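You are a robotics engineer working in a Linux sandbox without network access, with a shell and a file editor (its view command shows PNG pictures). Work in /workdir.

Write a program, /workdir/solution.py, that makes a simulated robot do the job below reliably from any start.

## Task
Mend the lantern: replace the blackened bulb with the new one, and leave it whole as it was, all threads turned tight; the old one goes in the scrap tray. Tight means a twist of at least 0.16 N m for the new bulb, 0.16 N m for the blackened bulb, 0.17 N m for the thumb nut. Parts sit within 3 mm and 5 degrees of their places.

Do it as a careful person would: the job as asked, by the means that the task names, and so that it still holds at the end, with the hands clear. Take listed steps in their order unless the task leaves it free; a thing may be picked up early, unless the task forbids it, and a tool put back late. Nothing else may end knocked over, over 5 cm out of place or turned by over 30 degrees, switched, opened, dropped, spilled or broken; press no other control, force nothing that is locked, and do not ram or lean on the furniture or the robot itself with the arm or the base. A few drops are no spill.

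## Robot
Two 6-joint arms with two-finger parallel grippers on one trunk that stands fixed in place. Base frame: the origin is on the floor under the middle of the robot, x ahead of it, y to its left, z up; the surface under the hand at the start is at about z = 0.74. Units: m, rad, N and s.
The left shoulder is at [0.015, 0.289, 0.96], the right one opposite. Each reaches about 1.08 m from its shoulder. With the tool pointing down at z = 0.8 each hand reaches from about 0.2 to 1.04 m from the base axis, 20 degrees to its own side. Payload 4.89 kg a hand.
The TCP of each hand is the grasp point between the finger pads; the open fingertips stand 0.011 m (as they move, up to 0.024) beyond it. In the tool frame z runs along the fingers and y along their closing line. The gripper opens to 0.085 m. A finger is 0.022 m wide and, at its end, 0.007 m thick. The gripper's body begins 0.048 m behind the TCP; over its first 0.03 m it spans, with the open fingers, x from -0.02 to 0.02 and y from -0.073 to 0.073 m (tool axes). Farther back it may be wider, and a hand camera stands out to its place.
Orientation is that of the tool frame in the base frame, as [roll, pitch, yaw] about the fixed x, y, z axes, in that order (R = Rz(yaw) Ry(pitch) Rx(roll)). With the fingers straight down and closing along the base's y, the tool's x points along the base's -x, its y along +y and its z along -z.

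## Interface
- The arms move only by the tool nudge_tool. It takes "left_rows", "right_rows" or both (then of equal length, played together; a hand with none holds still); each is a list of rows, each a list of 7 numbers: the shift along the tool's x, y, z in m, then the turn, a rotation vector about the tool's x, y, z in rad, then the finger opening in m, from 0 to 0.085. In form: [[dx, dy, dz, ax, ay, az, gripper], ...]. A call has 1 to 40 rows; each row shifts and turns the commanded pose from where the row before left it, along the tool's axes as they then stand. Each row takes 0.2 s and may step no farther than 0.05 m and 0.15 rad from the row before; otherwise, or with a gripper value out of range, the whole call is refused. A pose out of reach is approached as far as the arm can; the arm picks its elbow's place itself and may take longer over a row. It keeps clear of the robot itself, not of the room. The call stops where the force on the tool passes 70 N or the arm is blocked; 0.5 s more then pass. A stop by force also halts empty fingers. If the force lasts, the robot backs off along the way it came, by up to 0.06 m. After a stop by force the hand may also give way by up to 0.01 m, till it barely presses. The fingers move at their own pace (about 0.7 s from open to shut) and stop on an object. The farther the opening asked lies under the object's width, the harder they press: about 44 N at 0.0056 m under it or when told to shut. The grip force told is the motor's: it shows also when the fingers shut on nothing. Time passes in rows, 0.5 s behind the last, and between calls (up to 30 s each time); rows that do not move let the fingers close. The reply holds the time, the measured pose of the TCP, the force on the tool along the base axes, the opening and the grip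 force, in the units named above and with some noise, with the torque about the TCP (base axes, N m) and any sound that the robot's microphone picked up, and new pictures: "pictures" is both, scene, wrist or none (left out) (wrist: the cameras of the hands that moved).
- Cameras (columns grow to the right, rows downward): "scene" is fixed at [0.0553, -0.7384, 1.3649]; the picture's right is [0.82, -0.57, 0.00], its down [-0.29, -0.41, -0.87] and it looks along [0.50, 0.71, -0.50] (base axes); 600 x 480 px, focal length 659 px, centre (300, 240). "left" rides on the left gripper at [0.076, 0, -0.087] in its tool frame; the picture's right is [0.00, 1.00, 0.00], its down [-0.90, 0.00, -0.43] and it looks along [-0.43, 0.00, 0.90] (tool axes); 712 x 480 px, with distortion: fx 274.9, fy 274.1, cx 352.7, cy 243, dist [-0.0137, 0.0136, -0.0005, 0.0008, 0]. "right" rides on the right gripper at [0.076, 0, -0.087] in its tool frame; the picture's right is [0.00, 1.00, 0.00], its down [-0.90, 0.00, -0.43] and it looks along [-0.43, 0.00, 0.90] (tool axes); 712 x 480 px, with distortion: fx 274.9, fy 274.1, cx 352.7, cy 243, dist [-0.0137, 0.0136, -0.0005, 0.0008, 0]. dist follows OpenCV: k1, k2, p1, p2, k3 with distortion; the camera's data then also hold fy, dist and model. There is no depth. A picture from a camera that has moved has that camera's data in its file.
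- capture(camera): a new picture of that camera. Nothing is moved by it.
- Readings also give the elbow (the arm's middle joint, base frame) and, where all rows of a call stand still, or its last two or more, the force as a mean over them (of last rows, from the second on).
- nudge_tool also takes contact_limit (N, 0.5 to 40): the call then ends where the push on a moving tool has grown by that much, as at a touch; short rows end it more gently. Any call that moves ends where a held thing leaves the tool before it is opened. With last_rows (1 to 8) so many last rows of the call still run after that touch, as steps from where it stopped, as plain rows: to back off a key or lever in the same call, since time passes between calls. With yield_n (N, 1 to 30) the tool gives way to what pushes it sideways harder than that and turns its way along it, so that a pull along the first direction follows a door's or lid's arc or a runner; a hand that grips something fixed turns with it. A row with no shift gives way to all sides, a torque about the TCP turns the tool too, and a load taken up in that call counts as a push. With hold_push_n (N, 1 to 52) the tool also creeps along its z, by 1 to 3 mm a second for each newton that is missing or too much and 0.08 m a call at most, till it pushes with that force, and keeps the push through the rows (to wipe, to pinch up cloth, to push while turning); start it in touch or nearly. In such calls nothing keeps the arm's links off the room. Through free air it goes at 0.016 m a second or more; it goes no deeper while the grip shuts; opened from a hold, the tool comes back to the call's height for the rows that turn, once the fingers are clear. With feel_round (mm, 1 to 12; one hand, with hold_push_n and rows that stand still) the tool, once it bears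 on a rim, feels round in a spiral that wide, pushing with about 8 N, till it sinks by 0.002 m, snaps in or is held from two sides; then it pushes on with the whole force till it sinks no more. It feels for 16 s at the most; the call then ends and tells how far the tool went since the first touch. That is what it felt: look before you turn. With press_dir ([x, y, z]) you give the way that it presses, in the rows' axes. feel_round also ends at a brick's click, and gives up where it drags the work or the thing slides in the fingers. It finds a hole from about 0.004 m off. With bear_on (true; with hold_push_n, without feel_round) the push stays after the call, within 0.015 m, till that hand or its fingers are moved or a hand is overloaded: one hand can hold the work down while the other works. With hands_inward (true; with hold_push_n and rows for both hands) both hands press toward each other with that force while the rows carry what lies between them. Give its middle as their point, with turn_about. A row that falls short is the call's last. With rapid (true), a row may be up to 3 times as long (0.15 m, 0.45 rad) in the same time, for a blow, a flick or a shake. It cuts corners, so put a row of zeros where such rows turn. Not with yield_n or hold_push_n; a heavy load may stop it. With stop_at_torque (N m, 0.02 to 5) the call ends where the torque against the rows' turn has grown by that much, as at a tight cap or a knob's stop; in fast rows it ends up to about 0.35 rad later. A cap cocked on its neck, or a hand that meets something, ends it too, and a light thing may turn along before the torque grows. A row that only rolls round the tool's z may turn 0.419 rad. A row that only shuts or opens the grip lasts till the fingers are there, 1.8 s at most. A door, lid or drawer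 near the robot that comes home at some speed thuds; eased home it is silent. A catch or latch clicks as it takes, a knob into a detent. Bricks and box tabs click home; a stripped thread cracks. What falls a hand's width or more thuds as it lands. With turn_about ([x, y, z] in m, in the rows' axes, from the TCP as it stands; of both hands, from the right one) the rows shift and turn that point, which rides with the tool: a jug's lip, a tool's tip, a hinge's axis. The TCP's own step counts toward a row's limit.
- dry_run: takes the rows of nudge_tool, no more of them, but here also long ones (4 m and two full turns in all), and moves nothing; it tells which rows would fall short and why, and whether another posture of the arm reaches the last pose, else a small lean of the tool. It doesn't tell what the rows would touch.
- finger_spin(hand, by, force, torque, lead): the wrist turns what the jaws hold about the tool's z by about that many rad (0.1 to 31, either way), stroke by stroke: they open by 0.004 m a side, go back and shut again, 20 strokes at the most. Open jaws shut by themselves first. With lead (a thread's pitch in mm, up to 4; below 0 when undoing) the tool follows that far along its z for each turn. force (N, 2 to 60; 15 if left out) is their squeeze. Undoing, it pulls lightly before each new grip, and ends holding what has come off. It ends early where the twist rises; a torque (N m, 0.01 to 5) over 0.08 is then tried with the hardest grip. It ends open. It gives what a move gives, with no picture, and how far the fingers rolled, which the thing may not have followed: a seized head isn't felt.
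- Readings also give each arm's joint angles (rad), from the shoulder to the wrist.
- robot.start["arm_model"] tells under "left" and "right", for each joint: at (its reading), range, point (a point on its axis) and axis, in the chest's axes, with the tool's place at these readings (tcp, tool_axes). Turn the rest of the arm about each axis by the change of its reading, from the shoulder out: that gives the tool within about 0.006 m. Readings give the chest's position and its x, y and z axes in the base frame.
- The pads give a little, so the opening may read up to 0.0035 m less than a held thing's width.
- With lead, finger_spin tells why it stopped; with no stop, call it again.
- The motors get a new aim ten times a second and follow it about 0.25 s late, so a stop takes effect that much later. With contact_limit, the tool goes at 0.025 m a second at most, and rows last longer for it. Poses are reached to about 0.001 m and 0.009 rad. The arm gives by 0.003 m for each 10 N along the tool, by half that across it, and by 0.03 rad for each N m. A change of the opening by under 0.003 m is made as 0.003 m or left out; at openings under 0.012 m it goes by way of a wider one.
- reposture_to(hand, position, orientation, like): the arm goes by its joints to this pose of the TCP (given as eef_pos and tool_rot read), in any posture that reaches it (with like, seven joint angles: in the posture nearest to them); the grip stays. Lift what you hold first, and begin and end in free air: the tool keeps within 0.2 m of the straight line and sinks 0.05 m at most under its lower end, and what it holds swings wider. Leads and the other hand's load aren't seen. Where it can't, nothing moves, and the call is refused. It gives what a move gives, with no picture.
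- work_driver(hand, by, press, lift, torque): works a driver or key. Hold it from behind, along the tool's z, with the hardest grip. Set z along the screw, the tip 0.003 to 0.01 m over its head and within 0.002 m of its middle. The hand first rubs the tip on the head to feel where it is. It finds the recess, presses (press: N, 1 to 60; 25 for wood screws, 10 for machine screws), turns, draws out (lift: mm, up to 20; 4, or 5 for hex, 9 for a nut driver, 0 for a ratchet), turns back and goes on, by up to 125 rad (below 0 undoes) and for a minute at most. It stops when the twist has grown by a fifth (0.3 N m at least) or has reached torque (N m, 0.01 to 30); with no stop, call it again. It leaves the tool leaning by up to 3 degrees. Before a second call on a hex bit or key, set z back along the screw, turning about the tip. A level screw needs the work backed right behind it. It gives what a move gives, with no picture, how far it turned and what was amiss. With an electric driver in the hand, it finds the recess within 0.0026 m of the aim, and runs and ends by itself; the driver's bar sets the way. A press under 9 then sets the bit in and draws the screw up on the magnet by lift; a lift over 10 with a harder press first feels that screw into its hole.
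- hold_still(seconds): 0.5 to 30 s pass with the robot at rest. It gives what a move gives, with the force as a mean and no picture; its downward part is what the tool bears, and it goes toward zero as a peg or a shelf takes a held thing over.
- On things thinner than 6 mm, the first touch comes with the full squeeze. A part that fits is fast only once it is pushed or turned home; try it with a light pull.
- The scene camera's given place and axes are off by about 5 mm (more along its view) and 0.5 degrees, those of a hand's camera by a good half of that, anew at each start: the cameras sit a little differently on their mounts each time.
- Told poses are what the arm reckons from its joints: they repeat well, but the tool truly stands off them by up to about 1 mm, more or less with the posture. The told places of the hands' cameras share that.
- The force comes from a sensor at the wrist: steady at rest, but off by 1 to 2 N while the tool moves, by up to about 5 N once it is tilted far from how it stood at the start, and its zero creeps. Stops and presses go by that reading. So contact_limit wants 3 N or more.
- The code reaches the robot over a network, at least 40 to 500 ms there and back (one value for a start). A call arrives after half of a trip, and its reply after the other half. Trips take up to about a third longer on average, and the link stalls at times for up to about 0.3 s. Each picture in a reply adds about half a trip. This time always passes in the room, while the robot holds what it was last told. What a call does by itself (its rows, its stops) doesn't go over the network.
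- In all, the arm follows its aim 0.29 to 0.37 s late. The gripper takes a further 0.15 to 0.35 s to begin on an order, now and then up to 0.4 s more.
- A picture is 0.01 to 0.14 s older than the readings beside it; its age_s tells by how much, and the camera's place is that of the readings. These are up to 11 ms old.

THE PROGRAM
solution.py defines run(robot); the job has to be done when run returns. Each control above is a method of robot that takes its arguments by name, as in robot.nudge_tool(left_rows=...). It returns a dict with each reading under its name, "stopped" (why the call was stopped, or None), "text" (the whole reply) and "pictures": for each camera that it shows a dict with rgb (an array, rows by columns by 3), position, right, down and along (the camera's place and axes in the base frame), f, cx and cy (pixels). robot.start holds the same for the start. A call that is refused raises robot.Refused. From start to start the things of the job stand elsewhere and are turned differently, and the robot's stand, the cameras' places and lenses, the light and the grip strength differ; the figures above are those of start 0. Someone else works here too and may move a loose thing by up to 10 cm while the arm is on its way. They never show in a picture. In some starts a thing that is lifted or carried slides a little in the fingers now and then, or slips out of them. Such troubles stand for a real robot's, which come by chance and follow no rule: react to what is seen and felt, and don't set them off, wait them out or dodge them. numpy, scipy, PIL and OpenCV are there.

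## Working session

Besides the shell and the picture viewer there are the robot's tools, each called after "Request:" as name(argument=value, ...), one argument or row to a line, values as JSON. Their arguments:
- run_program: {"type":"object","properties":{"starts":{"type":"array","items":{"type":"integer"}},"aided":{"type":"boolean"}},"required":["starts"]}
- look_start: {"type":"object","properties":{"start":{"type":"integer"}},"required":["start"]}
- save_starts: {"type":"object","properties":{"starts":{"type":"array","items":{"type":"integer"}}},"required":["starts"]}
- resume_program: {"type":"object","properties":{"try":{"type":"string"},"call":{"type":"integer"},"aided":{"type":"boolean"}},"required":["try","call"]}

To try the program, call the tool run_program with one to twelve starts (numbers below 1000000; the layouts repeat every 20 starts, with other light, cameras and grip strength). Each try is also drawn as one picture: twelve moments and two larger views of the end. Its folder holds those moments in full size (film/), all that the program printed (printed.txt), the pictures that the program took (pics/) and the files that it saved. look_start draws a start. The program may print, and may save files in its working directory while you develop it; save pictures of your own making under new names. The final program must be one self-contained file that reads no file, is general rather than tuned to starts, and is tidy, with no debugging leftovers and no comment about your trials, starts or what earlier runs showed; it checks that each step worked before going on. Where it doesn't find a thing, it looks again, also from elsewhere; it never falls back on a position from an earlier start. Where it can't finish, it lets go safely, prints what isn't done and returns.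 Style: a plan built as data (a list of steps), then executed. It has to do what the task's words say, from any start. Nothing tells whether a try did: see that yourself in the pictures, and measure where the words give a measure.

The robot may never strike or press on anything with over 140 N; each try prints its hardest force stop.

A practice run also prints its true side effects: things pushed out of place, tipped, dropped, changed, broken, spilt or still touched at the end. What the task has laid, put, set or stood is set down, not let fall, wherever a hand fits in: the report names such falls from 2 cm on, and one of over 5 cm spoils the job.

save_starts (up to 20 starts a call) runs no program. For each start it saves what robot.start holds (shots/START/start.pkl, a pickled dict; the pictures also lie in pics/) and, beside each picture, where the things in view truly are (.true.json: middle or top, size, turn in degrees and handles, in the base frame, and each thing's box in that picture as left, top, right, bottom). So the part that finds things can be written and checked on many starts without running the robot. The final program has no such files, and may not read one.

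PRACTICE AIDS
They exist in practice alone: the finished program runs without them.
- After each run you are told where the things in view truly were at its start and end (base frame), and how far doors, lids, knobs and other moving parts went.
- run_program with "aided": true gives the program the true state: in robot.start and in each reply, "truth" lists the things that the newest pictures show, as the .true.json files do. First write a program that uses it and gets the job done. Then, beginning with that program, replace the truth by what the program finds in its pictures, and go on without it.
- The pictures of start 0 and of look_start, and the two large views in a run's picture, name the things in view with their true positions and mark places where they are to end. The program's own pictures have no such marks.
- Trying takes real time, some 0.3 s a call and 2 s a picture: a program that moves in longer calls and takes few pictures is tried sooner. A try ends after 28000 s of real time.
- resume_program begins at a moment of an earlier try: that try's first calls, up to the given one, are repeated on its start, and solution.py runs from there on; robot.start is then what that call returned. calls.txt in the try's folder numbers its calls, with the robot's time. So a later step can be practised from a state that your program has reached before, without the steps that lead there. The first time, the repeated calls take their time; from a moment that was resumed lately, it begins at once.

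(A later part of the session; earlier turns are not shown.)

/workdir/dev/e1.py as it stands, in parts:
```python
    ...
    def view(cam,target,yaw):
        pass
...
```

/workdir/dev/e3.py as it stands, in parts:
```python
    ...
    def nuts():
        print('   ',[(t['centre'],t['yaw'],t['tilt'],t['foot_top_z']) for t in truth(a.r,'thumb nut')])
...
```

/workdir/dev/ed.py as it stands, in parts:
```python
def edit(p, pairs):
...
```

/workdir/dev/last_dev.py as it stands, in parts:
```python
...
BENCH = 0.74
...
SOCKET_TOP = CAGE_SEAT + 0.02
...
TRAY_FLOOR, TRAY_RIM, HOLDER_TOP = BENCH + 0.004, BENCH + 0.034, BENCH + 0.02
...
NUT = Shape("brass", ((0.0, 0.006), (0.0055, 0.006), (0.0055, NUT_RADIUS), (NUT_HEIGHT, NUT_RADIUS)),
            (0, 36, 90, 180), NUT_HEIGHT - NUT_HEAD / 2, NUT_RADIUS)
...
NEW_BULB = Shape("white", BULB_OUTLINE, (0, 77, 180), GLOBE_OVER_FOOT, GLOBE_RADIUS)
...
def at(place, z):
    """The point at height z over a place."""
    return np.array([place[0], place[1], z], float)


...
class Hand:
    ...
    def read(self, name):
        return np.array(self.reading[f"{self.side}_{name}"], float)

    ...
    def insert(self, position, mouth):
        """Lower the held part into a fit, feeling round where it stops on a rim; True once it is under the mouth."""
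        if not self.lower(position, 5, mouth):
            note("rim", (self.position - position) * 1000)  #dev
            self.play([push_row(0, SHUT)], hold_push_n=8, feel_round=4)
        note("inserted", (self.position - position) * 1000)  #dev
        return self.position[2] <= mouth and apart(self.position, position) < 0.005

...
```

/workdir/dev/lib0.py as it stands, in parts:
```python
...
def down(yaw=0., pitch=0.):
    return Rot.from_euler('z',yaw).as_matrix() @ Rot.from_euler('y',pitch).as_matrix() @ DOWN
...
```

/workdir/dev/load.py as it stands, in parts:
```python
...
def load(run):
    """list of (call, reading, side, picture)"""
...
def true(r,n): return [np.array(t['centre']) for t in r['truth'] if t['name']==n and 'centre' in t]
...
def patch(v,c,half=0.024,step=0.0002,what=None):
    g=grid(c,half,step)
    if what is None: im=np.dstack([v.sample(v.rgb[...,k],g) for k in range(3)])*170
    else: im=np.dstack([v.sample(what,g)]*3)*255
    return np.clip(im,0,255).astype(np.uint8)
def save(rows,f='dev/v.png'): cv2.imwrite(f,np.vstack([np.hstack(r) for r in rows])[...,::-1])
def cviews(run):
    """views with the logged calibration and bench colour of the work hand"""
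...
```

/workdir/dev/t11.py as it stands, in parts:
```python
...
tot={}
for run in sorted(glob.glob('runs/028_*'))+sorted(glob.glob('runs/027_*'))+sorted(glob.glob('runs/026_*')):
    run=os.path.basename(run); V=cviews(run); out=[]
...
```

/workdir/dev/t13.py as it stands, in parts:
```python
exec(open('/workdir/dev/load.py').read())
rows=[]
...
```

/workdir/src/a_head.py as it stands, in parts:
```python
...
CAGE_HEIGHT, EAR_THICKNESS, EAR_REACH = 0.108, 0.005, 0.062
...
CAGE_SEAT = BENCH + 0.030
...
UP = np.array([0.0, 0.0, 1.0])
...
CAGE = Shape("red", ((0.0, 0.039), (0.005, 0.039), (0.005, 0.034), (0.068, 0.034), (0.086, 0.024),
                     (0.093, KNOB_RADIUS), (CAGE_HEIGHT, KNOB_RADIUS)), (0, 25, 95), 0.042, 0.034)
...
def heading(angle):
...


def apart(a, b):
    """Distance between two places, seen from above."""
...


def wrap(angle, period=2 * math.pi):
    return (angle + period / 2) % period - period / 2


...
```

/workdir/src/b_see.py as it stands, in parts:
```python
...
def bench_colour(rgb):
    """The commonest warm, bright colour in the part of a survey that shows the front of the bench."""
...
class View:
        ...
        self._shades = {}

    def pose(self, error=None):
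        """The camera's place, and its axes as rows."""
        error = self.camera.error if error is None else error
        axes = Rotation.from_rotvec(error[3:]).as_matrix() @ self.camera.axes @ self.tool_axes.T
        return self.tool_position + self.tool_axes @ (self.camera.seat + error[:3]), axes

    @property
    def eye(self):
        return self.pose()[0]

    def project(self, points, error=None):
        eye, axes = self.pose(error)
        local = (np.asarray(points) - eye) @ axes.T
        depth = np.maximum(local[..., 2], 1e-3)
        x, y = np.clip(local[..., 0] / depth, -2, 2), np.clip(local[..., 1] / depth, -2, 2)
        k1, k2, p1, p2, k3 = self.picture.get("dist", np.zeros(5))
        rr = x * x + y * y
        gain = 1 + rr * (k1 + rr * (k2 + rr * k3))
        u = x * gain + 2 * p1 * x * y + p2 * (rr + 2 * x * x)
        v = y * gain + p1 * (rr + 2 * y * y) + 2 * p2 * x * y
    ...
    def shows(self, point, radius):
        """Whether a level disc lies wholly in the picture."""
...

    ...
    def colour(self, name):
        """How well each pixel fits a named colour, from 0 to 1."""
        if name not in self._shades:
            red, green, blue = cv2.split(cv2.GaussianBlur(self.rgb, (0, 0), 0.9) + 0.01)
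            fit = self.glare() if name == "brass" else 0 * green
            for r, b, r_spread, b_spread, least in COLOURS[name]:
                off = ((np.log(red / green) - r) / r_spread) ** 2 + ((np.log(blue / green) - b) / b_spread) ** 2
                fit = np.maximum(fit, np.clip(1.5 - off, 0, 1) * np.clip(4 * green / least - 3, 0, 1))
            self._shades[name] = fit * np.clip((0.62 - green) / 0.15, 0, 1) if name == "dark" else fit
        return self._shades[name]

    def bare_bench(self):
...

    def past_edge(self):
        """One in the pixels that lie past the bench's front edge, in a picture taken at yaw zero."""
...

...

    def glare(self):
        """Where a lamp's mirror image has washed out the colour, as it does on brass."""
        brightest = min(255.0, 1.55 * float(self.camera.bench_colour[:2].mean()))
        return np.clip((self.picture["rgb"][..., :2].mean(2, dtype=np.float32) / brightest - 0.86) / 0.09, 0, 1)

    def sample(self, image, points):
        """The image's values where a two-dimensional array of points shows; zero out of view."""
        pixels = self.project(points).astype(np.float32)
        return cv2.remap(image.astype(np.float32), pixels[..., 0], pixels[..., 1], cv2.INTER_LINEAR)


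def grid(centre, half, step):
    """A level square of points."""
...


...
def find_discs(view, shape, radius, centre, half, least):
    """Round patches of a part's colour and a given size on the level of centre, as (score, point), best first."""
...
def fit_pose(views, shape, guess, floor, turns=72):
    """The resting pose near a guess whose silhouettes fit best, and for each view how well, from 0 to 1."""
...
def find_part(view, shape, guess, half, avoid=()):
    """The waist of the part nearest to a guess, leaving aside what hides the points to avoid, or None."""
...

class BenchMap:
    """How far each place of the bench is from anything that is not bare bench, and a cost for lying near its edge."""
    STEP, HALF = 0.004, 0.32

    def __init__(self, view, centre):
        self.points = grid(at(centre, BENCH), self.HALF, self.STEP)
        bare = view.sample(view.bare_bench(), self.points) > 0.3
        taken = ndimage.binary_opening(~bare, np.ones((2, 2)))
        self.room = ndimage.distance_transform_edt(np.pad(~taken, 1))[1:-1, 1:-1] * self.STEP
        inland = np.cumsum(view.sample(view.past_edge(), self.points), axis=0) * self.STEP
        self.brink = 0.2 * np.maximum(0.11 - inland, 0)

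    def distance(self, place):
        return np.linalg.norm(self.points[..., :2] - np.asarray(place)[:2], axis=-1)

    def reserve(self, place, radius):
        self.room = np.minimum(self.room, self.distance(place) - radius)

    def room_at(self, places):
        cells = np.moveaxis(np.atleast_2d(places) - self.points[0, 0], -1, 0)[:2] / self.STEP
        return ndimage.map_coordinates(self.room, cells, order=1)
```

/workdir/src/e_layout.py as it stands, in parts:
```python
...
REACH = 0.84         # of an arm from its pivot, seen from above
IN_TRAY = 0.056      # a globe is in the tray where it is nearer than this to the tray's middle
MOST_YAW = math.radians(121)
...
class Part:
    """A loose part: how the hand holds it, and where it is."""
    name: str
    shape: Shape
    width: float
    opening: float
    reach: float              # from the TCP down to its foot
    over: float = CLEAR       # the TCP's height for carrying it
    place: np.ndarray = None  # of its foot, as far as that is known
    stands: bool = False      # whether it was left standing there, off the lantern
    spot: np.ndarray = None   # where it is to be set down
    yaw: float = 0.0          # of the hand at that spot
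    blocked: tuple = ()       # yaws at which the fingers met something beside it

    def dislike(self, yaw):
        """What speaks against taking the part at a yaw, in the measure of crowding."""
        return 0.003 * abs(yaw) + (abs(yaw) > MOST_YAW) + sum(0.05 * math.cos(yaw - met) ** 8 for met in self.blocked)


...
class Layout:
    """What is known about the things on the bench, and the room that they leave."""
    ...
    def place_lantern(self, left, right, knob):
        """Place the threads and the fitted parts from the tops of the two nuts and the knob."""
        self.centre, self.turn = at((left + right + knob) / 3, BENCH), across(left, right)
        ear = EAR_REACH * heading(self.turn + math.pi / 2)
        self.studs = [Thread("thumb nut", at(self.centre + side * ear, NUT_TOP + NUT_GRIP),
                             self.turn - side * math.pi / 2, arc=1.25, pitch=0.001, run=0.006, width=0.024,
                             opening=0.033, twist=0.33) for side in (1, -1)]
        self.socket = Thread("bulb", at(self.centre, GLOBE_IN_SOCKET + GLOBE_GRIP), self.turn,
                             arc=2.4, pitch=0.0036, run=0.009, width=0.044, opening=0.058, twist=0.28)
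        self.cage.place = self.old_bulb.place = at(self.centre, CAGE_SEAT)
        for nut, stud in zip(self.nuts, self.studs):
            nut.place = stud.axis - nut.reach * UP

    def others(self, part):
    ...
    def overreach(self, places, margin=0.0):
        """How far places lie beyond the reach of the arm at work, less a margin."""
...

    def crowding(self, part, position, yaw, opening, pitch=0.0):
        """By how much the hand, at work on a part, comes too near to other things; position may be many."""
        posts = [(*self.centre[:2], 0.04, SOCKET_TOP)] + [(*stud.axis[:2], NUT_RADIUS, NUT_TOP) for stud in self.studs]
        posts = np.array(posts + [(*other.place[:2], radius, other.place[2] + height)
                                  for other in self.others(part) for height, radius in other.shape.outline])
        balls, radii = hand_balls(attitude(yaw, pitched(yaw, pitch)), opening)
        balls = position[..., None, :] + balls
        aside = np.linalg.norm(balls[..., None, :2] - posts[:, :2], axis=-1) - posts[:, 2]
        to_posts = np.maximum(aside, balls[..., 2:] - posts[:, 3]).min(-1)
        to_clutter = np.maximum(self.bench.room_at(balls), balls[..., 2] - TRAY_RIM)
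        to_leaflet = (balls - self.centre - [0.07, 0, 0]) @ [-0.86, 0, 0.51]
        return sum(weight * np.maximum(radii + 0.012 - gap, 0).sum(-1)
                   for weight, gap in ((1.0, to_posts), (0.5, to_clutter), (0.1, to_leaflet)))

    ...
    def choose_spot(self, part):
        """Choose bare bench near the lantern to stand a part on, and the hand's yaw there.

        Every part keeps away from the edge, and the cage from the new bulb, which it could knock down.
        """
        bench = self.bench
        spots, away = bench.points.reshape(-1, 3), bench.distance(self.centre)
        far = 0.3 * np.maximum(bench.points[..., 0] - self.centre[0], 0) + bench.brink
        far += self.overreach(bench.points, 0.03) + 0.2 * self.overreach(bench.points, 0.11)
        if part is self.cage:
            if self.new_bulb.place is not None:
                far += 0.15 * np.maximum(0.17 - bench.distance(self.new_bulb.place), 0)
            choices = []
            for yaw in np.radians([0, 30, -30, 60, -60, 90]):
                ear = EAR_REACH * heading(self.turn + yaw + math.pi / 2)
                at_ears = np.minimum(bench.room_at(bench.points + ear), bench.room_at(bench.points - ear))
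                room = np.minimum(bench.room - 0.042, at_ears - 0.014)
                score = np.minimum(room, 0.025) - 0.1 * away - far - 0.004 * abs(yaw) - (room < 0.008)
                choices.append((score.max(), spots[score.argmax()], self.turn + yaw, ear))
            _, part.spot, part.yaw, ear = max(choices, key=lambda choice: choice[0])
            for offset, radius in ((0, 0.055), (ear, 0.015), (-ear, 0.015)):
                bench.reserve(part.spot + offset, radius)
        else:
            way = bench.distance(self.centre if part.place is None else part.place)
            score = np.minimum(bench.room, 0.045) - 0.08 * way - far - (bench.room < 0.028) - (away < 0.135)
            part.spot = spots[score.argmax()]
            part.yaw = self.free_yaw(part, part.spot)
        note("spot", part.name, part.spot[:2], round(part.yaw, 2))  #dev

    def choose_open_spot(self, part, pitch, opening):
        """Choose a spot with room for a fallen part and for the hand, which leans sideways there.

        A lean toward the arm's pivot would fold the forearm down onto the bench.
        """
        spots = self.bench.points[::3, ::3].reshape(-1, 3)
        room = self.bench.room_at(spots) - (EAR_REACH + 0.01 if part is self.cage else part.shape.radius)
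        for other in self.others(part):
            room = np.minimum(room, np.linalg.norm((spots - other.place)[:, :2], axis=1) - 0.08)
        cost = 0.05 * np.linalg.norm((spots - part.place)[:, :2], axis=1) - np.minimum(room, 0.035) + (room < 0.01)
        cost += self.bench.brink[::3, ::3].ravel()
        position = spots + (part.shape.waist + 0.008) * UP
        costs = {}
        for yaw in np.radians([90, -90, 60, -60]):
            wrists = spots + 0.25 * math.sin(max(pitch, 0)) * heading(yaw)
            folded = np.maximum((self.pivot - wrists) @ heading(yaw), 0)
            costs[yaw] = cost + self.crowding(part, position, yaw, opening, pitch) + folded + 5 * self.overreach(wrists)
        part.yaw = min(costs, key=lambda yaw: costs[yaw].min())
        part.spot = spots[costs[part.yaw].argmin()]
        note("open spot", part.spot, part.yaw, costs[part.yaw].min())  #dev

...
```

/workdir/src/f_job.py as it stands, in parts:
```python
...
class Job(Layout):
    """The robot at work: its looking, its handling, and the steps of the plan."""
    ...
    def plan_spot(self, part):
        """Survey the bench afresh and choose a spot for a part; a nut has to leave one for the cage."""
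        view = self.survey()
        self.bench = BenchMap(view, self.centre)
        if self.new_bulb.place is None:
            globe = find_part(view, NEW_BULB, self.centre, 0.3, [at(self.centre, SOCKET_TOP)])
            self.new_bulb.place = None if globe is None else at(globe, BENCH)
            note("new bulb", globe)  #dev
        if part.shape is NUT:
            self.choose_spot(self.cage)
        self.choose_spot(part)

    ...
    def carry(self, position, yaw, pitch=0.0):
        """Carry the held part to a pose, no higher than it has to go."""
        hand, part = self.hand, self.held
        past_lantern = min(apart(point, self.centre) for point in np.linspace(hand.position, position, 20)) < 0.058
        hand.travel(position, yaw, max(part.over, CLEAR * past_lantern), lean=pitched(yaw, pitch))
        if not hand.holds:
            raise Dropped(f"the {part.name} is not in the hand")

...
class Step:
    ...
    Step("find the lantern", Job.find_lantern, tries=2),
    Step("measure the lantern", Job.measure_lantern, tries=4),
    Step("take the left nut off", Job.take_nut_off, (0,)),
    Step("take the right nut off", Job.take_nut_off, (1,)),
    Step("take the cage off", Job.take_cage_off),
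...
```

View /workdir/dev/v.png

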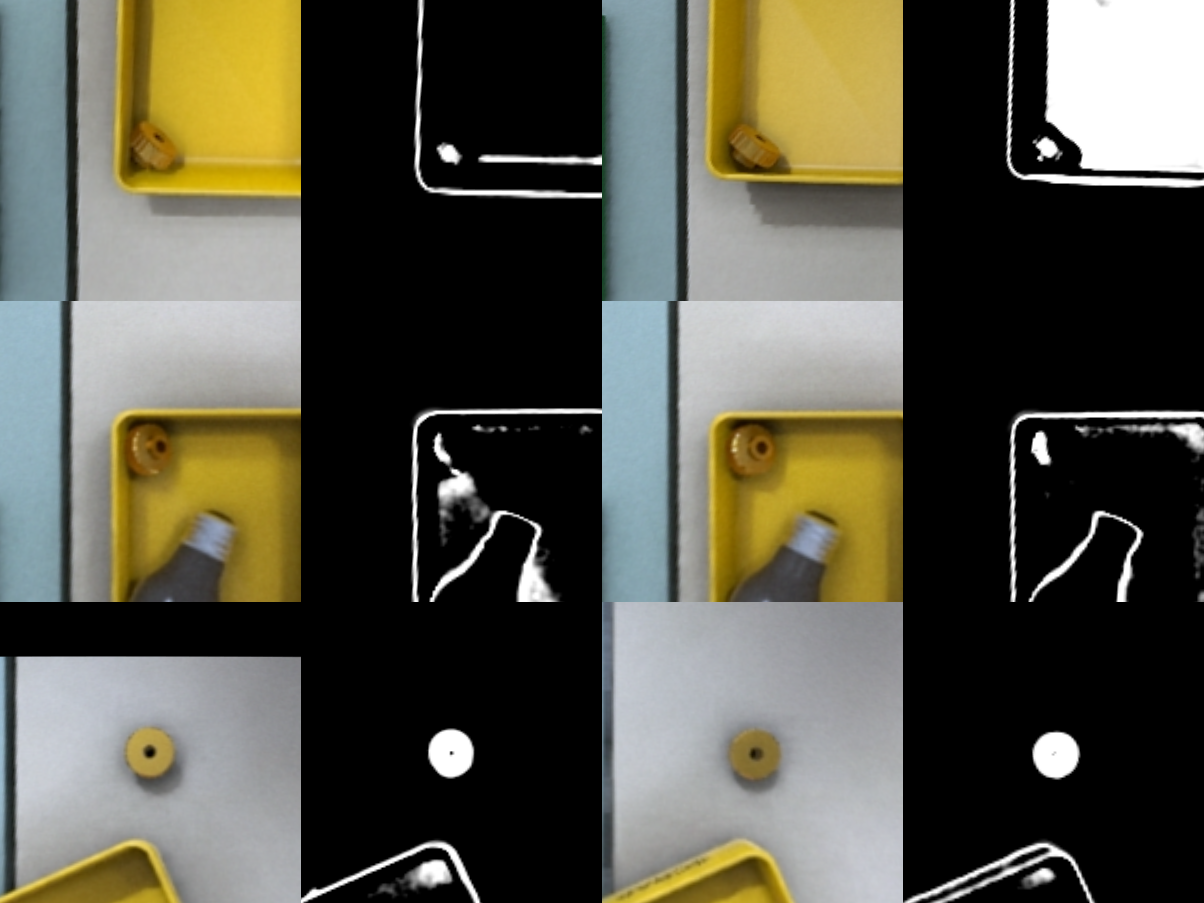

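```bash
cd /workdir; cat dev/show.sh | head -5; cat > dev/t14.py <<'EOF'
exec(open('/workdir/dev/load.py').read())
V=cviews(sys.argv[1]); last={}
for n,v in V.items():
    for name in sys.argv[2:]:
        s=sorted((tuple(np.round(np.array(t['centre'])*1000).astype(int).tolist()),t.get('tilt')) for t in v.r['truth'] if t['name']==name and 'centre' in t)
        for x in s:
            if all(max(abs(np.subtract(x[0],y)))>3 for y in last.get(name,[])): print(n,name,x); last.setdefault(name,[]).append(x[0])
EOF
python dev/t14.py 029_start182 'scrap tray' 'thumb nut' 'caged glass'; grep -n "^# \(DROP\|TROUBLE\)" runs/029_start182/log.txt | head -7 | cut -c1-100; sed -n '243,248p;463,472p;650,668p' runs/029_start182/log.txt | cut -c1-170
```

```text
#!/bin/bash
# show.sh RUN [from-pattern] [to-pattern]: notes and changes of the truth only
awk "/${2:-.}/,/${3:-^ZZZ}/" /workdir/runs/$1/log.txt | grep -v '^# tighten\|^# bore\|^# tray\|^# socket' | sed -e 's/ F[-0-9.,]* M[-0-9.,]*//' -e 's/the force on the tool changed by as much/touch/' -e 's/ nud / /' -e 's/np.float64//g' -e 's/\(\.[0-9][0-9][0-9]\)[0-9]*/\1/g' -e 's/SLIP\[[^]]*\]->\[[^]]*\],/SL/' | grep '^#\|[CNOn](\|STOP' | tr -s ' ' | cut -c1-${W:-140}
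3 scrap tray ((648, -106, 757), 0)
3 thumb nut ((663, -22, 782), 0)
3 thumb nut ((663, 102, 782), 0)
3 caged glass ((663, 40, 824), 0)
103 thumb nut ((663, 175, 747), 0)
180 thumb nut ((534, -140, 747), 0)
196 scrap tray ((654, -160, 757), 0)
196 caged glass ((603, -15, 780), 89)
230 caged glass ((655, 258, 775), 95)
254 caged glass ((654, 280, 794), 0)
372 thumb nut ((673, 204, 749), 39)
372 caged glass ((664, 155, 804), 19)
504 thumb nut ((669, 195, 752), 90)
504 caged glass ((525, -31, 794), 0)
523 caged glass ((663, 39, 914), 0)
526 caged glass ((662, 40, 894), 1)
530 caged glass ((663, 38, 855), 0)
566 thumb nut ((536, 269, 752), 90)
217:# DROP at [556.  -8. 982.]
218:# TROUBLE take the cage off : test drop
435:# DROP at [660. 119. 981.]
436:# TROUBLE put the cage on : test drop
472:# TROUBLE put the cage on : the hand met something at the cage
506:# TROUBLE put the cage on : the hand met something at the cage
540:# TROUBLE put the cage on : the hand met something at the cage
217 t518 nud  589.2,-12.5,928.2 y-0.08 F0.2,0.0,0.6 M0.03,0.02,-0.02 w0.0849 g0.0 
218 t525 nud contact=6 589.1,-11.5,779.8 y-0.08 F-0.7,-0.2,-0.4 M0.03,-0.13,-0.01 w0.0849 g0.1 
219 t528 nud  589.2,-11.3,779.6 y-0.08 F-0.6,0.2,0.1 M-0.02,-0.12,-0.02 w0.0667 g42.1  C(603,-13,780,-95,89)
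220 t530 nud contact=12 588.9,-11.5,809.8 y-0.08 F-0.8,0.3,-2.7 M-0.02,-0.12,-0.02 w0.0667 g42.1  C(603,-12,810,-95,89)
# open spot [0.6549 0.2719 0.74  ] -1.5708 0.0022
221 t533 nud  589.6,-12.0,980.3 y-0.08 F-0.5,0.5,-2.9 M-0.05,-0.06,-0.01 w0.0667 g42.1  C(603,-13,981,-95,89)
# free 0.5971
397 t950 nud  736.3,101.8,960.0 y0.00 F-0.2,-0.2,-1.4 M0.07,-0.06,-0.01 w0.0851 g0.0 
398 t952 nud  736.4,101.8,960.2 y0.00 F-0.1,-0.2,-0.8 M0.08,-0.05,-0.01 w0.0851 g0.0 
399 t953 nud  735.2,162.0,960.1 y0.00 F-0.7,0.1,-0.6 M0.01,-0.13,-0.02 w0.0851 g0.0 
400 t954 nud  735.3,162.1,960.1 y0.00 F-0.3,-0.1,-0.3 M0.03,-0.07,-0.02 w0.0851 g0.0 
# knob [ 0.2639  8.9348 -6.5536]
401 t956 nud  660.8,140.7,927.3 y-0.00 F-0.1,0.8,-0.4 M-0.08,-0.01,-0.01 w0.0453 g0.1 
402 t960 nud contact=6 659.8,140.9,864.8 y-0.00 F0.2,0.7,0.6 M0.0,-0.01,-0.01 w0.0453 g0.2 STOP the force on the tool changed by as much
403 t962 nud contact=6 659.9,141.0,864.7 y-0.00 F-0.2,0.9,1.0 M0.01,-0.03,0.0 w0.0453 g0.1 STOP the force on the tool changed by as much
# TROUBLE put the cage on : the hand met something at the cage
553 t1233 nud  669.4,193.3,928.1 y1.49 F-0.1,0.0,-0.8 M0.04,-0.05,-0.02 w0.0421 g0.0 
554 t1240 nud contact=6 667.6,191.7,771.2 y1.48 F-0.7,0.3,-0.9 M0.0,-0.11,0.0 w0.0421 g0.0 
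555 t1242 nud  667.5,191.7,771.4 y1.48 F-0.5,0.3,-0.5 M-0.01,-0.04,-0.01 w0.0253 g42.4  n(668,195,752,-8,90)
556 t1244 nud contact=12 667.4,191.9,801.0 y1.48 F-0.6,0.6,-2.2 M-0.06,-0.12,-0.01 w0.0253 g41.9  n(668,195,782,-8,90)
# open spot [0.5349 0.2719 0.74  ] -1.0472 -0.0272
557 t1246 nud  667.5,192.0,860.8 y1.48 F-0.4,0.4,-1.5 M-0.03,-0.06,-0.03 w0.0253 g43.1  n(668,195,841,-8,90)
558 t1251 nud  535.1,271.6,858.9 y-1.05 F-0.1,-0.1,-2.2 M0.03,-0.03,-0.01 w0.0253 g43.3  n(536,269,839,-153,90)
559 t1253 nud  534.5,271.6,801.6 y-1.05 F-0.5,0.4,-0.7 M-0.02,-0.08,0.0 w0.0253 g42.5  n(536,269,782,-153,89)
560 t1255 nud contact=4 535.2,271.5,771.1 y-1.05 F0.0,0.0,0.3 M-0.03,-0.03,-0.01 w0.0253 g42.7 STOP the force on the tool changed by as much n(537,269,752,-152,89)
561 t1257 nud contact=4 535.1,271.4,771.2 y-1.05 F-0.1,0.7,-0.8 M-0.07,-0.08,0.0 w0.0253 g42.6 STOP the force on the tool changed by as much n(536,269,752,-152,89)
562 t1258 nud  535.1,271.4,771.2 y-1.05 F-0.4,0.4,-1.0 M-0.02,-0.07,-0.01 w0.0437 g0.2  n(536,269,752,-153,90)
563 t1260 nud  535.0,272.5,821.4 y-1.05 F-0.4,0.1,-1.8 M0.03,-0.07,-0.03 w0.0437 g0.0 
564 t1262 nud  534.3,272.5,928.0 y-1.05 F-0.3,0.4,-1.6 M-0.04,-0.06,-0.02 w0.0437 g0.1 
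565 t1264 nud  576.1,271.8,979.9 y0.00 F-0.6,0.0,-2.0 M0.02,-0.1,-0.03 w0.0851 g0.0 
566 t1265 nud  576.1,272.0,979.9 y0.00 F-0.2,0.1,-1.8 M0.01,-0.05,-0.02 w0.0851 g0.0 
567 t1269 nud  584.1,39.6,980.9 y0.00 F-0.2,1.2,-1.2 M-0.16,-0.04,-0.01 w0.0851 g0.1 
568 t1270 nud  584.1,39.7,980.9 y0.00 F-0.1,1.0,-1.2 M-0.11,-0.02,-0.01 w0.0851 g0.1 
569 t1273 nud  654.5,200.1,979.7 y0.00 F-0.8,0.1,-1.6 M0.03,-0.13,-0.02 w0.0851 g0.1 
570 t1274 nud  654.6,199.9,979.8 y0.00 F-0.4,-0.4,-1.8 M0.09,-0.08,-0.01 w0.0851 g0.0 
```

```bash
cd /workdir; cat > dev/t15.py <<'EOF'
exec(open('/workdir/dev/load.py').read())
N=[]; note=lambda *a:N.append(a)
V=cviews('029_start182'); c=np.array([0.536,0.269,0.752])
ks=[k for k in V if k>=566 and apart(V[k].eye,c)<0.12][:3]
rows=[[],[]]
for k in ks:
    v=V[k]; print(k,[t['centre'] for t in v.r['truth'] if t['name']=='thumb nut' and 'centre' in t])
    d=find_discs(v,NUT,NUT.radius*1.1,c,0.13,0.2); print([(round(s,2),(p*1000).round()) for s,p in d][:5])
    print(fit_pose([v],NUT,c,BENCH,turns=12),fit_pose([v],NUT,c,BENCH)[1])
    rows[0].append(patch(v,c,0.06,0.0004)); rows[1].append(patch(v,c,0.06,0.0004,v.colour('brass')))
save(rows)
EOF
python dev/t15.py
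```

```text
566 [[0.536, 0.269, 0.752], [0.534, -0.14, 0.747]]
[(0.43, array([536., 279., 752.])), (0.27, array([447., 284., 752.])), (0.27, array([680., 283., 752.])), (0.23, array([489., 284., 752.])), (0.22, array([592., 283., 752.]))]
(Pose(waist=array([0.54, 0.28, 0.75]), floor=0.74, tilt=1.5707963267948966, heading=np.float64(-0.5235987755982991), free=False), array([0.45], dtype=float32)) [0.45]
570 [[0.536, 0.269, 0.752], [0.534, -0.14, 0.747]]
[(0.56, array([535., 274., 752.])), (0.43, array([500., 288., 752.])), (0.4, array([682., 283., 752.])), (0.3, array([657., 281., 752.])), (0.28, array([571., 283., 752.]))]
(Pose(waist=array([0.53, 0.28, 0.75]), floor=0.74, tilt=0.6283185307179586, heading=np.float64(-0.5235987755982991), free=False), array([0.63], dtype=float32)) [0.63]
584 [[0.536, 0.269, 0.752], [0.534, -0.14, 0.747]]
[(0.35, array([538., 279., 752.])), (0.2, array([566., 162., 752.])), (0.2, array([678., 283., 752.]))]
(Pose(waist=array([0.54, 0.27, 0.75]), floor=0.74, tilt=1.5707963267948966, heading=np.float64(2.094395102393195), free=False), array([0.69], dtype=float32)) [0.7]
```

View /workdir/dev/v.png

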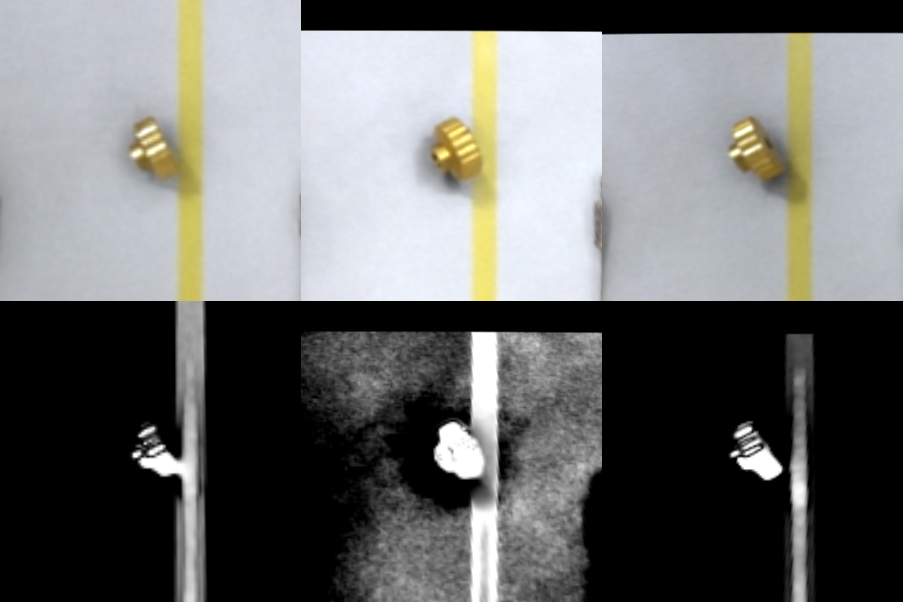

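```bash
cd /workdir; cat dev/t6.py; python - <<'EOF'
import glob,re
# natural slip-outs: where
for f in sorted(glob.glob('/workdir/runs/0[12]*_start*/log.txt')):
    L=open(f).read().split('\n')
    for i,l in enumerate(L):
        if 'left the tool' in l and l.startswith('# TROUBLE'):
            prev=[x for x in L[max(0,i-4):i] if x[:1]!='#'][-2:]
            print(f.split('/')[-2],l[10:34],[p.split()[3:5] if 'contact' in p else p.split()[3] for p in prev])
EOF
```

```text
exec(open('/workdir/dev/load.py').read())
import os
tiles=[]
for run in sorted(glob.glob('runs/026_*'))+sorted(glob.glob('runs/020_*'))+sorted(glob.glob('runs/015_*')):
    run=os.path.basename(run); V=cviews(run); cam=list(V.values())[-1].camera
    S=[v for v in V.values() if v.camera is cam and abs(v.tool_position[2]-1.08)<0.01]
    c=at(true(list(V.values())[0].r,'caged glass')[0],BENCH)
    v=[v for v in S if abs(v.tool_position[0]-c[0]+0.1)<0.01][0]
    J=Layout(c); J.place_lantern(c+[0,.062,0],c+[0,-.062,0],c); J.pivot=np.array([0.015,0.289 if c[1]>0.015 else -0.289,.96])
    J.bench=BenchMap(v,c); g=find_part(v,NEW_BULB,c,0.3,[at(c,SOCKET_TOP)]); J.new_bulb.place=None if g is None else at(g,BENCH)
    f=lambda p:((p-c)[:2]*1000).round().astype(int).tolist()
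    J.choose_spot(J.cage); o=[f(J.cage.spot),round(J.cage.yaw,1)]
    for n in J.nuts: J.choose_spot(n); J.bench.reserve(n.spot,0.013); o.append(f(n.spot)); n.place=n.spot
    J.choose_spot(J.new_bulb)
    old=find_part(v,OLD_BULB,c,0.3,[at(c,SOCKET_TOP)])
    print(run[-3:],'N',None if g is None else f(g),(g-true(v.r,'new bulb')[0])[:2]*1000 if g is not None else '','c',*o,'n',f(J.new_bulb.spot),'old',old)
013_start44 stopped in row 1 (left h [['contact=5', '612.2,101.8,811.8'], ['contact=10', '612.3,101.8,831.3']]
015_start62 stopped in row 3 (left h ['538.1,-15.8,861.1', '538.8,-16.0,981.7']
015_start78 stopped in row 3 (right  [['contact=10', '562.8,51.9,831.6'], '562.7,51.6,927.8']
015_start78 stopped in row 5 (right  ['430.9,-110.6,766.3', '429.4,-110.0,928.4']
026_start134 take the left nut off :  ['568.5,90.5,860.2', '567.7,92.7,860.4']
026_start147 take the left nut off :  ['434.0,287.0,860.0', '434.5,286.0,823.2']
026_start150 screw the left nut on :  ['627.6,199.4,770.9', ['contact=12', '628.5,199.3,800.4']]
026_start153 take the left nut off :  [['contact=5', '563.2,102.0,810.7'], ['contact=12', '562.6,102.5,841.8']]
027_start162 take the left nut off :  [['contact=5', '662.6,101.9,811.8'], ['contact=12', '662.3,101.8,837.6']]
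027_start165 take the cage off : stop ['612.2,89.7,980.8', '612.7,246.8,981.6']
027_start165 screw the right nut on : ['500.7,13.4,765.9', '501.5,13.6,841.9']
028_start171 take the right nut off : [['contact=5', '612.4,-22.0,811.7'], ['contact=12', '612.6,-21.9,832.8']]
028_start172 see that the blackened b ['809.5,-26.5,790.6', ['contact=12', '807.5,-26.6,812.4']]
029_start185 take the cage off : stop ['612.7,90.0,891.0', ['contact=12', '613.1,89.9,918.2']]
029_start187 screw the left nut on :  ['522.5,206.9,766.7', ['contact=12', '522.7,207.2,788.7']]
```

```bash
cd /workdir; cp -r src dev/src_029; cat > /tmp/e2.py <<'EOF'
import sys; sys.path.insert(0,'dev')
from ed import edit
edit('src/b_see.py',[
("""            fit = self.glare() if name == "brass" else 0 * green
""","""            fit, light = (self.glare(), green / self.lighting()) if name == "brass" else (0 * green, green)
"""),
("np.clip(4 * green / least - 3, 0, 1))","np.clip(4 * light / least - 3, 0, 1))"),
(("    def glare(self):","    def sample(self, image, points):"),
'''    def lighting(self):
        """How much brighter than the bench in the survey the surroundings of each pixel are; one at least."""
        level = cv2.blur(cv2.medianBlur(np.ascontiguousarray(self.picture["rgb"][::8, ::8, 1]), 19), (5, 5))
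        return np.maximum(cv2.resize(np.float32(level / self.camera.bench_colour[1]), self.rgb.shape[1::-1]), 1)

    def glare(self):
        """Where a lamp's mirror image has washed out the colour, as it does on brass."""
        light, lighting = self.rgb[..., :2].mean(2), self.lighting()
        brightest = np.minimum(255 / float(self.camera.bench_colour[:2].mean()), 1.55 * lighting)
        return np.clip((light - np.maximum(0.86 * brightest, 1.08 * lighting)) / (0.09 * brightest), 0, 1)

'''),
(("class BenchMap:","    def distance(self, place):"),
'''class BenchMap:
    """How far each place of the bench is from anything on it, and its drawback as a spot to set a part down.

    A part that slips out of the fingers could fall over the front edge or into the tray, and on tape a nut hardly shows.
    """
    STEP, HALF = 0.004, 0.32

    def __init__(self, view, centre, tray):
        self.points = grid(at(centre, BENCH), self.HALF, self.STEP)
        self.room, to_tape = (self.room_on(view.sample(bare, self.points) > 0.3)
                              for bare in (view.bare_bench(), view.colour("bench")))
        inland = np.cumsum(view.sample(view.past_edge(), self.points), axis=0) * self.STEP
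        before_tray = (self.points - tray) @ at(centre - tray, 0) / apart(centre, tray)
        self.drawback = sum(weight * np.maximum(enough - gap, 0) for weight, enough, gap in
                            ((0.2, 0.11, inland), (0.3, 0.13, before_tray), (0.5, 0.035, to_tape)))

    def room_on(self, bare):
        taken = ndimage.binary_opening(~bare, np.ones((2, 2)))
        return ndimage.distance_transform_edt(np.pad(~taken, 1))[1:-1, 1:-1] * self.STEP

'''),
])
edit('src/e_layout.py',[
("+ bench.brink\n","+ bench.drawback\n"),
("self.bench.brink[::3, ::3]","self.bench.drawback[::3, ::3]"),
("""        Every part keeps away from the edge, and the cage from the new bulb, which it could knock down.
""","""        The cage keeps away from the new bulb, which it could knock down.
"""),
])
edit('src/f_job.py',[
("        self.bench = BenchMap(view, self.centre)\n","        self.bench = BenchMap(view, self.centre, self.tray)\n"),
("""    Step("measure the lantern", Job.measure_lantern, tries=4),
""","""    Step("measure the lantern", Job.measure_lantern, tries=4),
    Step("find the tray", Job.locate_tray, tries=2),
"""),
])
EOF
python /tmp/e2.py
cat > dev/t6.py <<'EOF'
exec(open('/workdir/dev/load.py').read())
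import os
seen=set(); tiles=[]
for run in sorted(glob.glob('runs/029_*'))+sorted(glob.glob('runs/027_*'))+sorted(glob.glob('runs/026_*'))+sorted(glob.glob('runs/015_*')):
    run=os.path.basename(run); k=int(run[9:])%20
    if k in seen: continue
    seen.add(k); V=cviews(run); cam=list(V.values())[-1].camera
    S=[v for v in V.values() if v.camera is cam and abs(v.tool_position[2]-1.08)<0.01]
    c=at(true(list(V.values())[0].r,'caged glass')[0],BENCH)
    v=[v for v in S if abs(v.tool_position[0]-c[0]+0.1)<0.01][0]
    J=Layout(c); J.place_lantern(c+[0,.062,0],c+[0,-.062,0],c); J.pivot=np.array([0.015,0.289 if c[1]>0.015 else -0.289,.96])
    tray=at(true(v.r,'scrap tray')[0],TRAY_FLOOR)
    J.bench=BenchMap(v,c,tray); g=find_part(v,NEW_BULB,c,0.3,[at(c,SOCKET_TOP)]); J.new_bulb.place=None if g is None else at(g,BENCH)
    im=np.ascontiguousarray(patch(v,c+[-0.02,0.03,0],0.27,0.002)); px=lambda p:tuple(int(x) for x in ((p-c-[-0.02,0.03,0])[1::-1]+0.27)/0.002)
    for n in J.nuts:
        J.bench=BenchMap(v,c,tray)
        if n is J.nuts[1]: J.bench.reserve(J.nuts[0].spot,0.013)
        J.choose_spot(J.cage); J.choose_spot(n); cv2.line(im,px(n.place),px(n.spot),(0,160,0),1); n.place=n.spot; cv2.circle(im,px(n.spot),6,(0,160,0),2)
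    J.bench=BenchMap(v,c,tray)
    for n in J.nuts: J.bench.reserve(n.spot,0.013)
    J.choose_spot(J.cage); ear=0.075*heading(J.cage.yaw+math.pi/2)
    cv2.circle(im,px(J.cage.spot),19,(255,0,255),1); cv2.line(im,px(J.cage.spot-ear),px(J.cage.spot+ear),(255,0,255),1)
    J.choose_open_spot(J.nuts[1],1.05,0.042); cv2.circle(im,px(J.nuts[1].spot),4,(0,0,255),-1)
    cv2.putText(im,str(k),(3,14),0,0.5,(255,255,255),2); tiles.append(im)
while len(tiles)%5: tiles.append(0*tiles[0])
save([tiles[i:i+5] for i in range(0,len(tiles),5)])
EOF
python dev/t6.py
```

```text
Traceback (most recent call last):
  File "/workdir/dev/t6.py", line 12, in <module>
    tray=at(true(v.r,'scrap tray')[0],TRAY_FLOOR)
            ~~~~~~~~~~~~~~~~~~~~~~^^^
IndexError: list index out of range
```

View /workdir/dev/v.png

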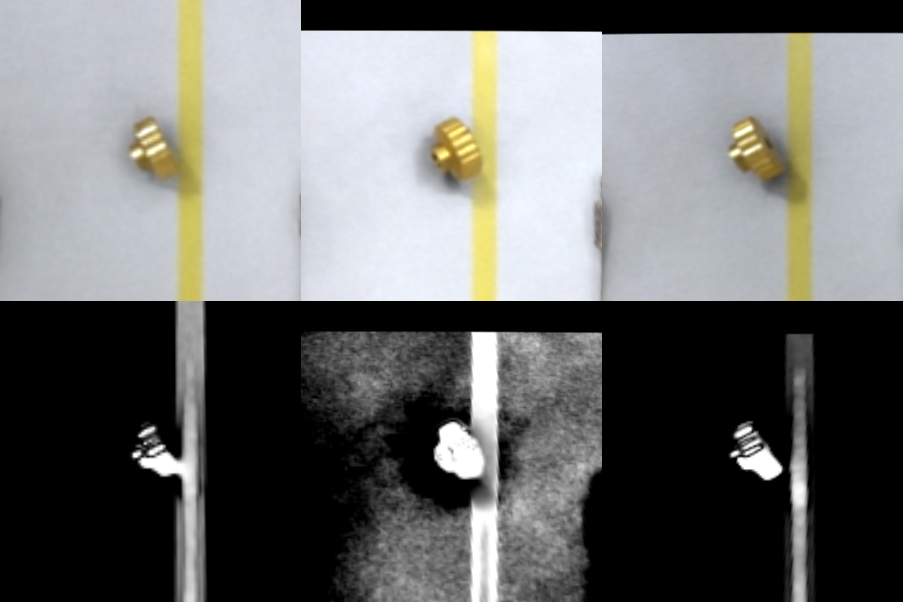

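```bash
cd /workdir; sed -i "s/tray=at(true(v.r,'scrap tray')\[0\],TRAY_FLOOR)/tray=find_tray(v,c,0.3)/" dev/t6.py; python dev/t6.py && echo ok
```

```text
ok
```

View /workdir/dev/v.png

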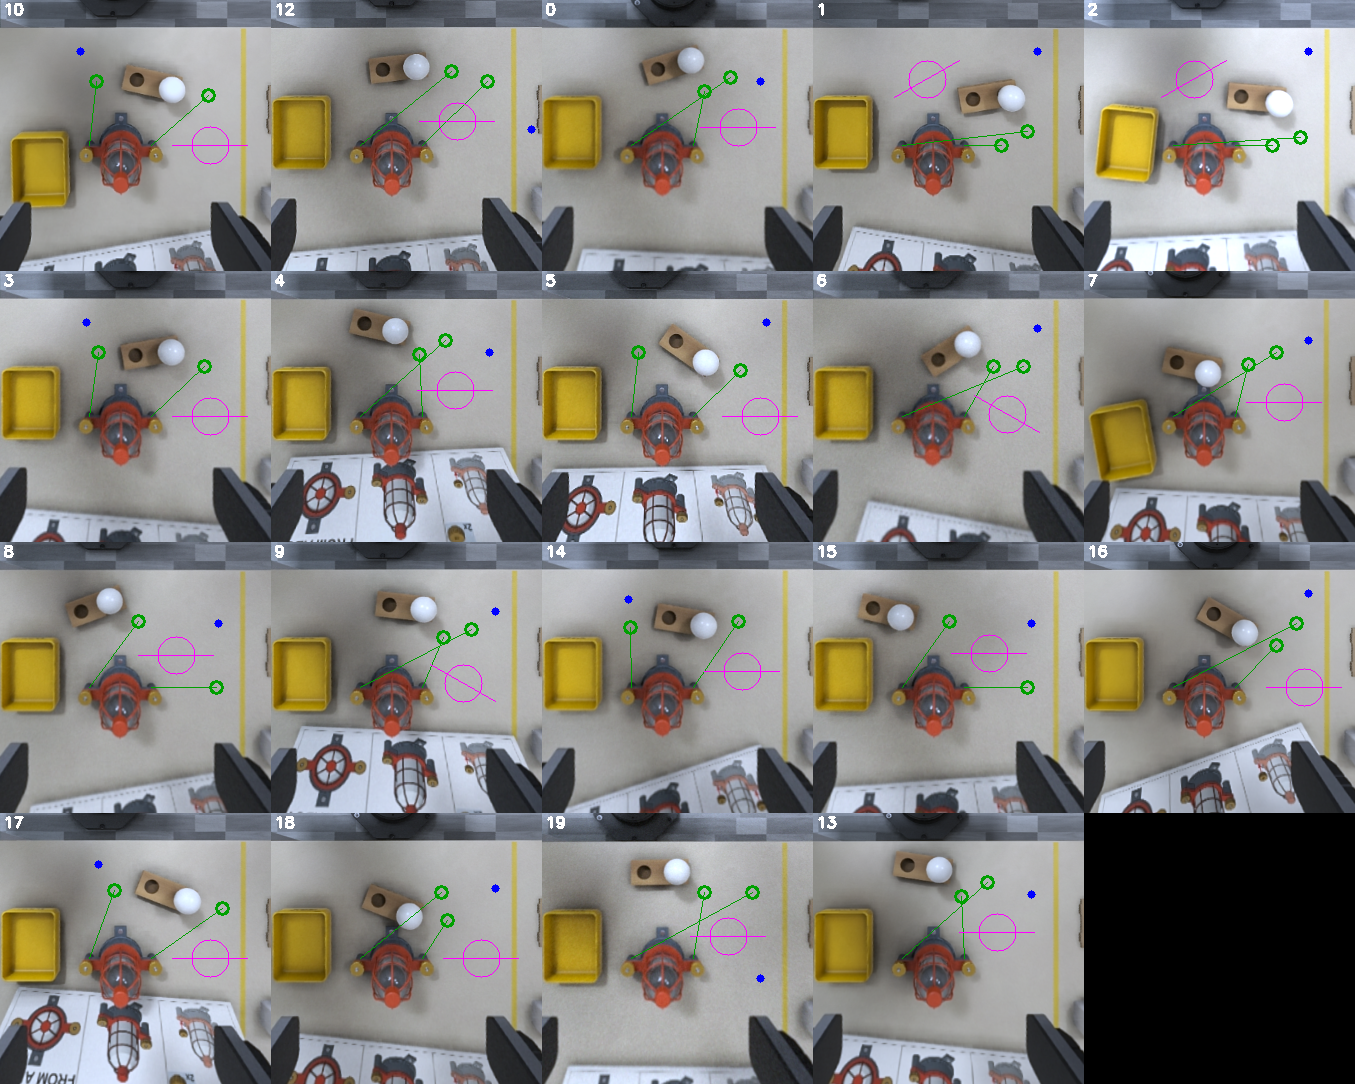

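```bash
cd /workdir; cat > /tmp/e3.py <<'EOF'
import sys; sys.path.insert(0,'dev')
from ed import edit
edit('src/b_see.py',[
(("class BenchMap:","    def room_on(self, bare):"),
'''class BenchMap:
    """How far each place of the bench is from anything on it, and its drawback as a spot to set a part down.

    A part could fall over the front edge, and on yellow tape a brass nut hardly shows.
    """
    STEP, HALF = 0.004, 0.32

    def __init__(self, view, centre):
        self.points = grid(at(centre, BENCH), self.HALF, self.STEP)
        self.room, to_tape = (self.room_on(view.sample(bare, self.points) > 0.3)
                              for bare in (view.bare_bench(), view.colour("bench")))
        inland = np.cumsum(view.sample(view.past_edge(), self.points), axis=0) * self.STEP
        self.drawback = 0.2 * np.maximum(0.11 - inland, 0) + 0.5 * np.maximum(0.035 - to_tape, 0)

'''),
])
edit('src/f_job.py',[
("BenchMap(view, self.centre, self.tray)","BenchMap(view, self.centre)"),
("for point in np.linspace(hand.position, position, 20)) < 0.058","for point in np.linspace(hand.position, position, 20)) < LANTERN_ROOM"),
("""        past_lantern = min(apart(point, self.centre) for point in np.linspace(hand.position, position, 20)) < LANTERN_ROOM
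""","""        past_lantern = passing(hand.position, position, self.centre) < LANTERN_ROOM
"""),
])
edit('src/a_head.py',[
("def wrap(angle, period","""def passing(start, ends, place):
    \"\"\"How near to a place the straight way to one end, or to each of many, leads, seen from above.\"\"\"
    return np.linalg.norm((np.linspace(start, ends, 20) - place)[..., :2], axis=-1).min(0)


def wrap(angle, period"""),
])
edit('src/e_layout.py',[
("IN_TRAY = 0.056 ","LANTERN_ROOM = 0.058  # a part that passes nearer to the lantern's middle is carried over it\nIN_TRAY = 0.056 "),
("""    stands: bool = False ""","""    home: np.ndarray = None   # the place of its foot on the lantern
    stands: bool = False """),
("""        self.cage.place = self.old_bulb.place = at(self.centre, CAGE_SEAT)
        for nut, stud in zip(self.nuts, self.studs):
            nut.place = stud.axis - nut.reach * UP
""","""        for part in (self.cage, self.old_bulb, self.new_bulb):
            part.home = at(self.centre, CAGE_SEAT)
        for nut, stud in zip(self.nuts, self.studs):
            nut.home = stud.axis - nut.reach * UP
        for part in (self.cage, self.old_bulb, *self.nuts):
            part.place = part.home
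"""),
("""    def crowding(self, part,""","""    def risk(self, part, start, spots):
        \"\"\"What speaks against carrying a part from a place to spots: a way over the tray or high over the lantern.\"\"\"
        by_tray = np.maximum(0.095 + part.span - passing(start, spots, self.tray), 0)
        return 0.6 * by_tray + 0.015 * (passing(start, spots, self.centre) < LANTERN_ROOM)

    def crowding(self, part,"""),
("""    def dislike(self, yaw):""","""    @property
    def span(self):
        \"\"\"How far it stands out from its axis.\"\"\"
        return EAR_REACH + 0.01 if self.shape is CAGE else self.shape.radius

    def dislike(self, yaw):"""),
("""        far = 0.3 * np.maximum(bench.points[..., 0] - self.centre[0], 0) + bench.drawback
        far += self.overreach(bench.points, 0.03) + 0.2 * self.overreach(bench.points, 0.11)
""","""        cost = 0.3 * np.maximum(bench.points[..., 0] - self.centre[0], 0) + self.risk(part, part.home, bench.points)
        cost += bench.drawback + self.overreach(bench.points, 0.03) + 0.2 * self.overreach(bench.points, 0.11)
"""),
("far += 0.15 *","cost += 0.15 *"),
("0.1 * away - far -","0.1 * away - cost -"),
("""            way = bench.distance(self.centre if part.place is None else part.place)
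            score = np.minimum(bench.room, 0.045) - 0.08 * way - far - (bench.room < 0.028) - (away < 0.135)
""","""            cost += 0.08 * bench.distance(part.home) + (bench.room < 0.028) + (away < 0.135)
            score = np.minimum(bench.room, 0.045) - cost
"""),
("(EAR_REACH + 0.01 if part is self.cage else part.shape.radius)\n","part.span\n"),
("self.bench.drawback[::3, ::3].ravel()\n","self.bench.drawback[::3, ::3].ravel() + self.risk(part, part.place, spots) + self.risk(part, part.home, spots)\n"),
])
EOF
python /tmp/e3.py; sed -i 's/BenchMap(v,c,tray)/BenchMap(v,c)/g; s/tray=find_tray(v,c,0.3)/J.tray=find_tray(v,c,0.3)/' dev/t6.py; python dev/t6.py && echo ok
```

```text
ok
```

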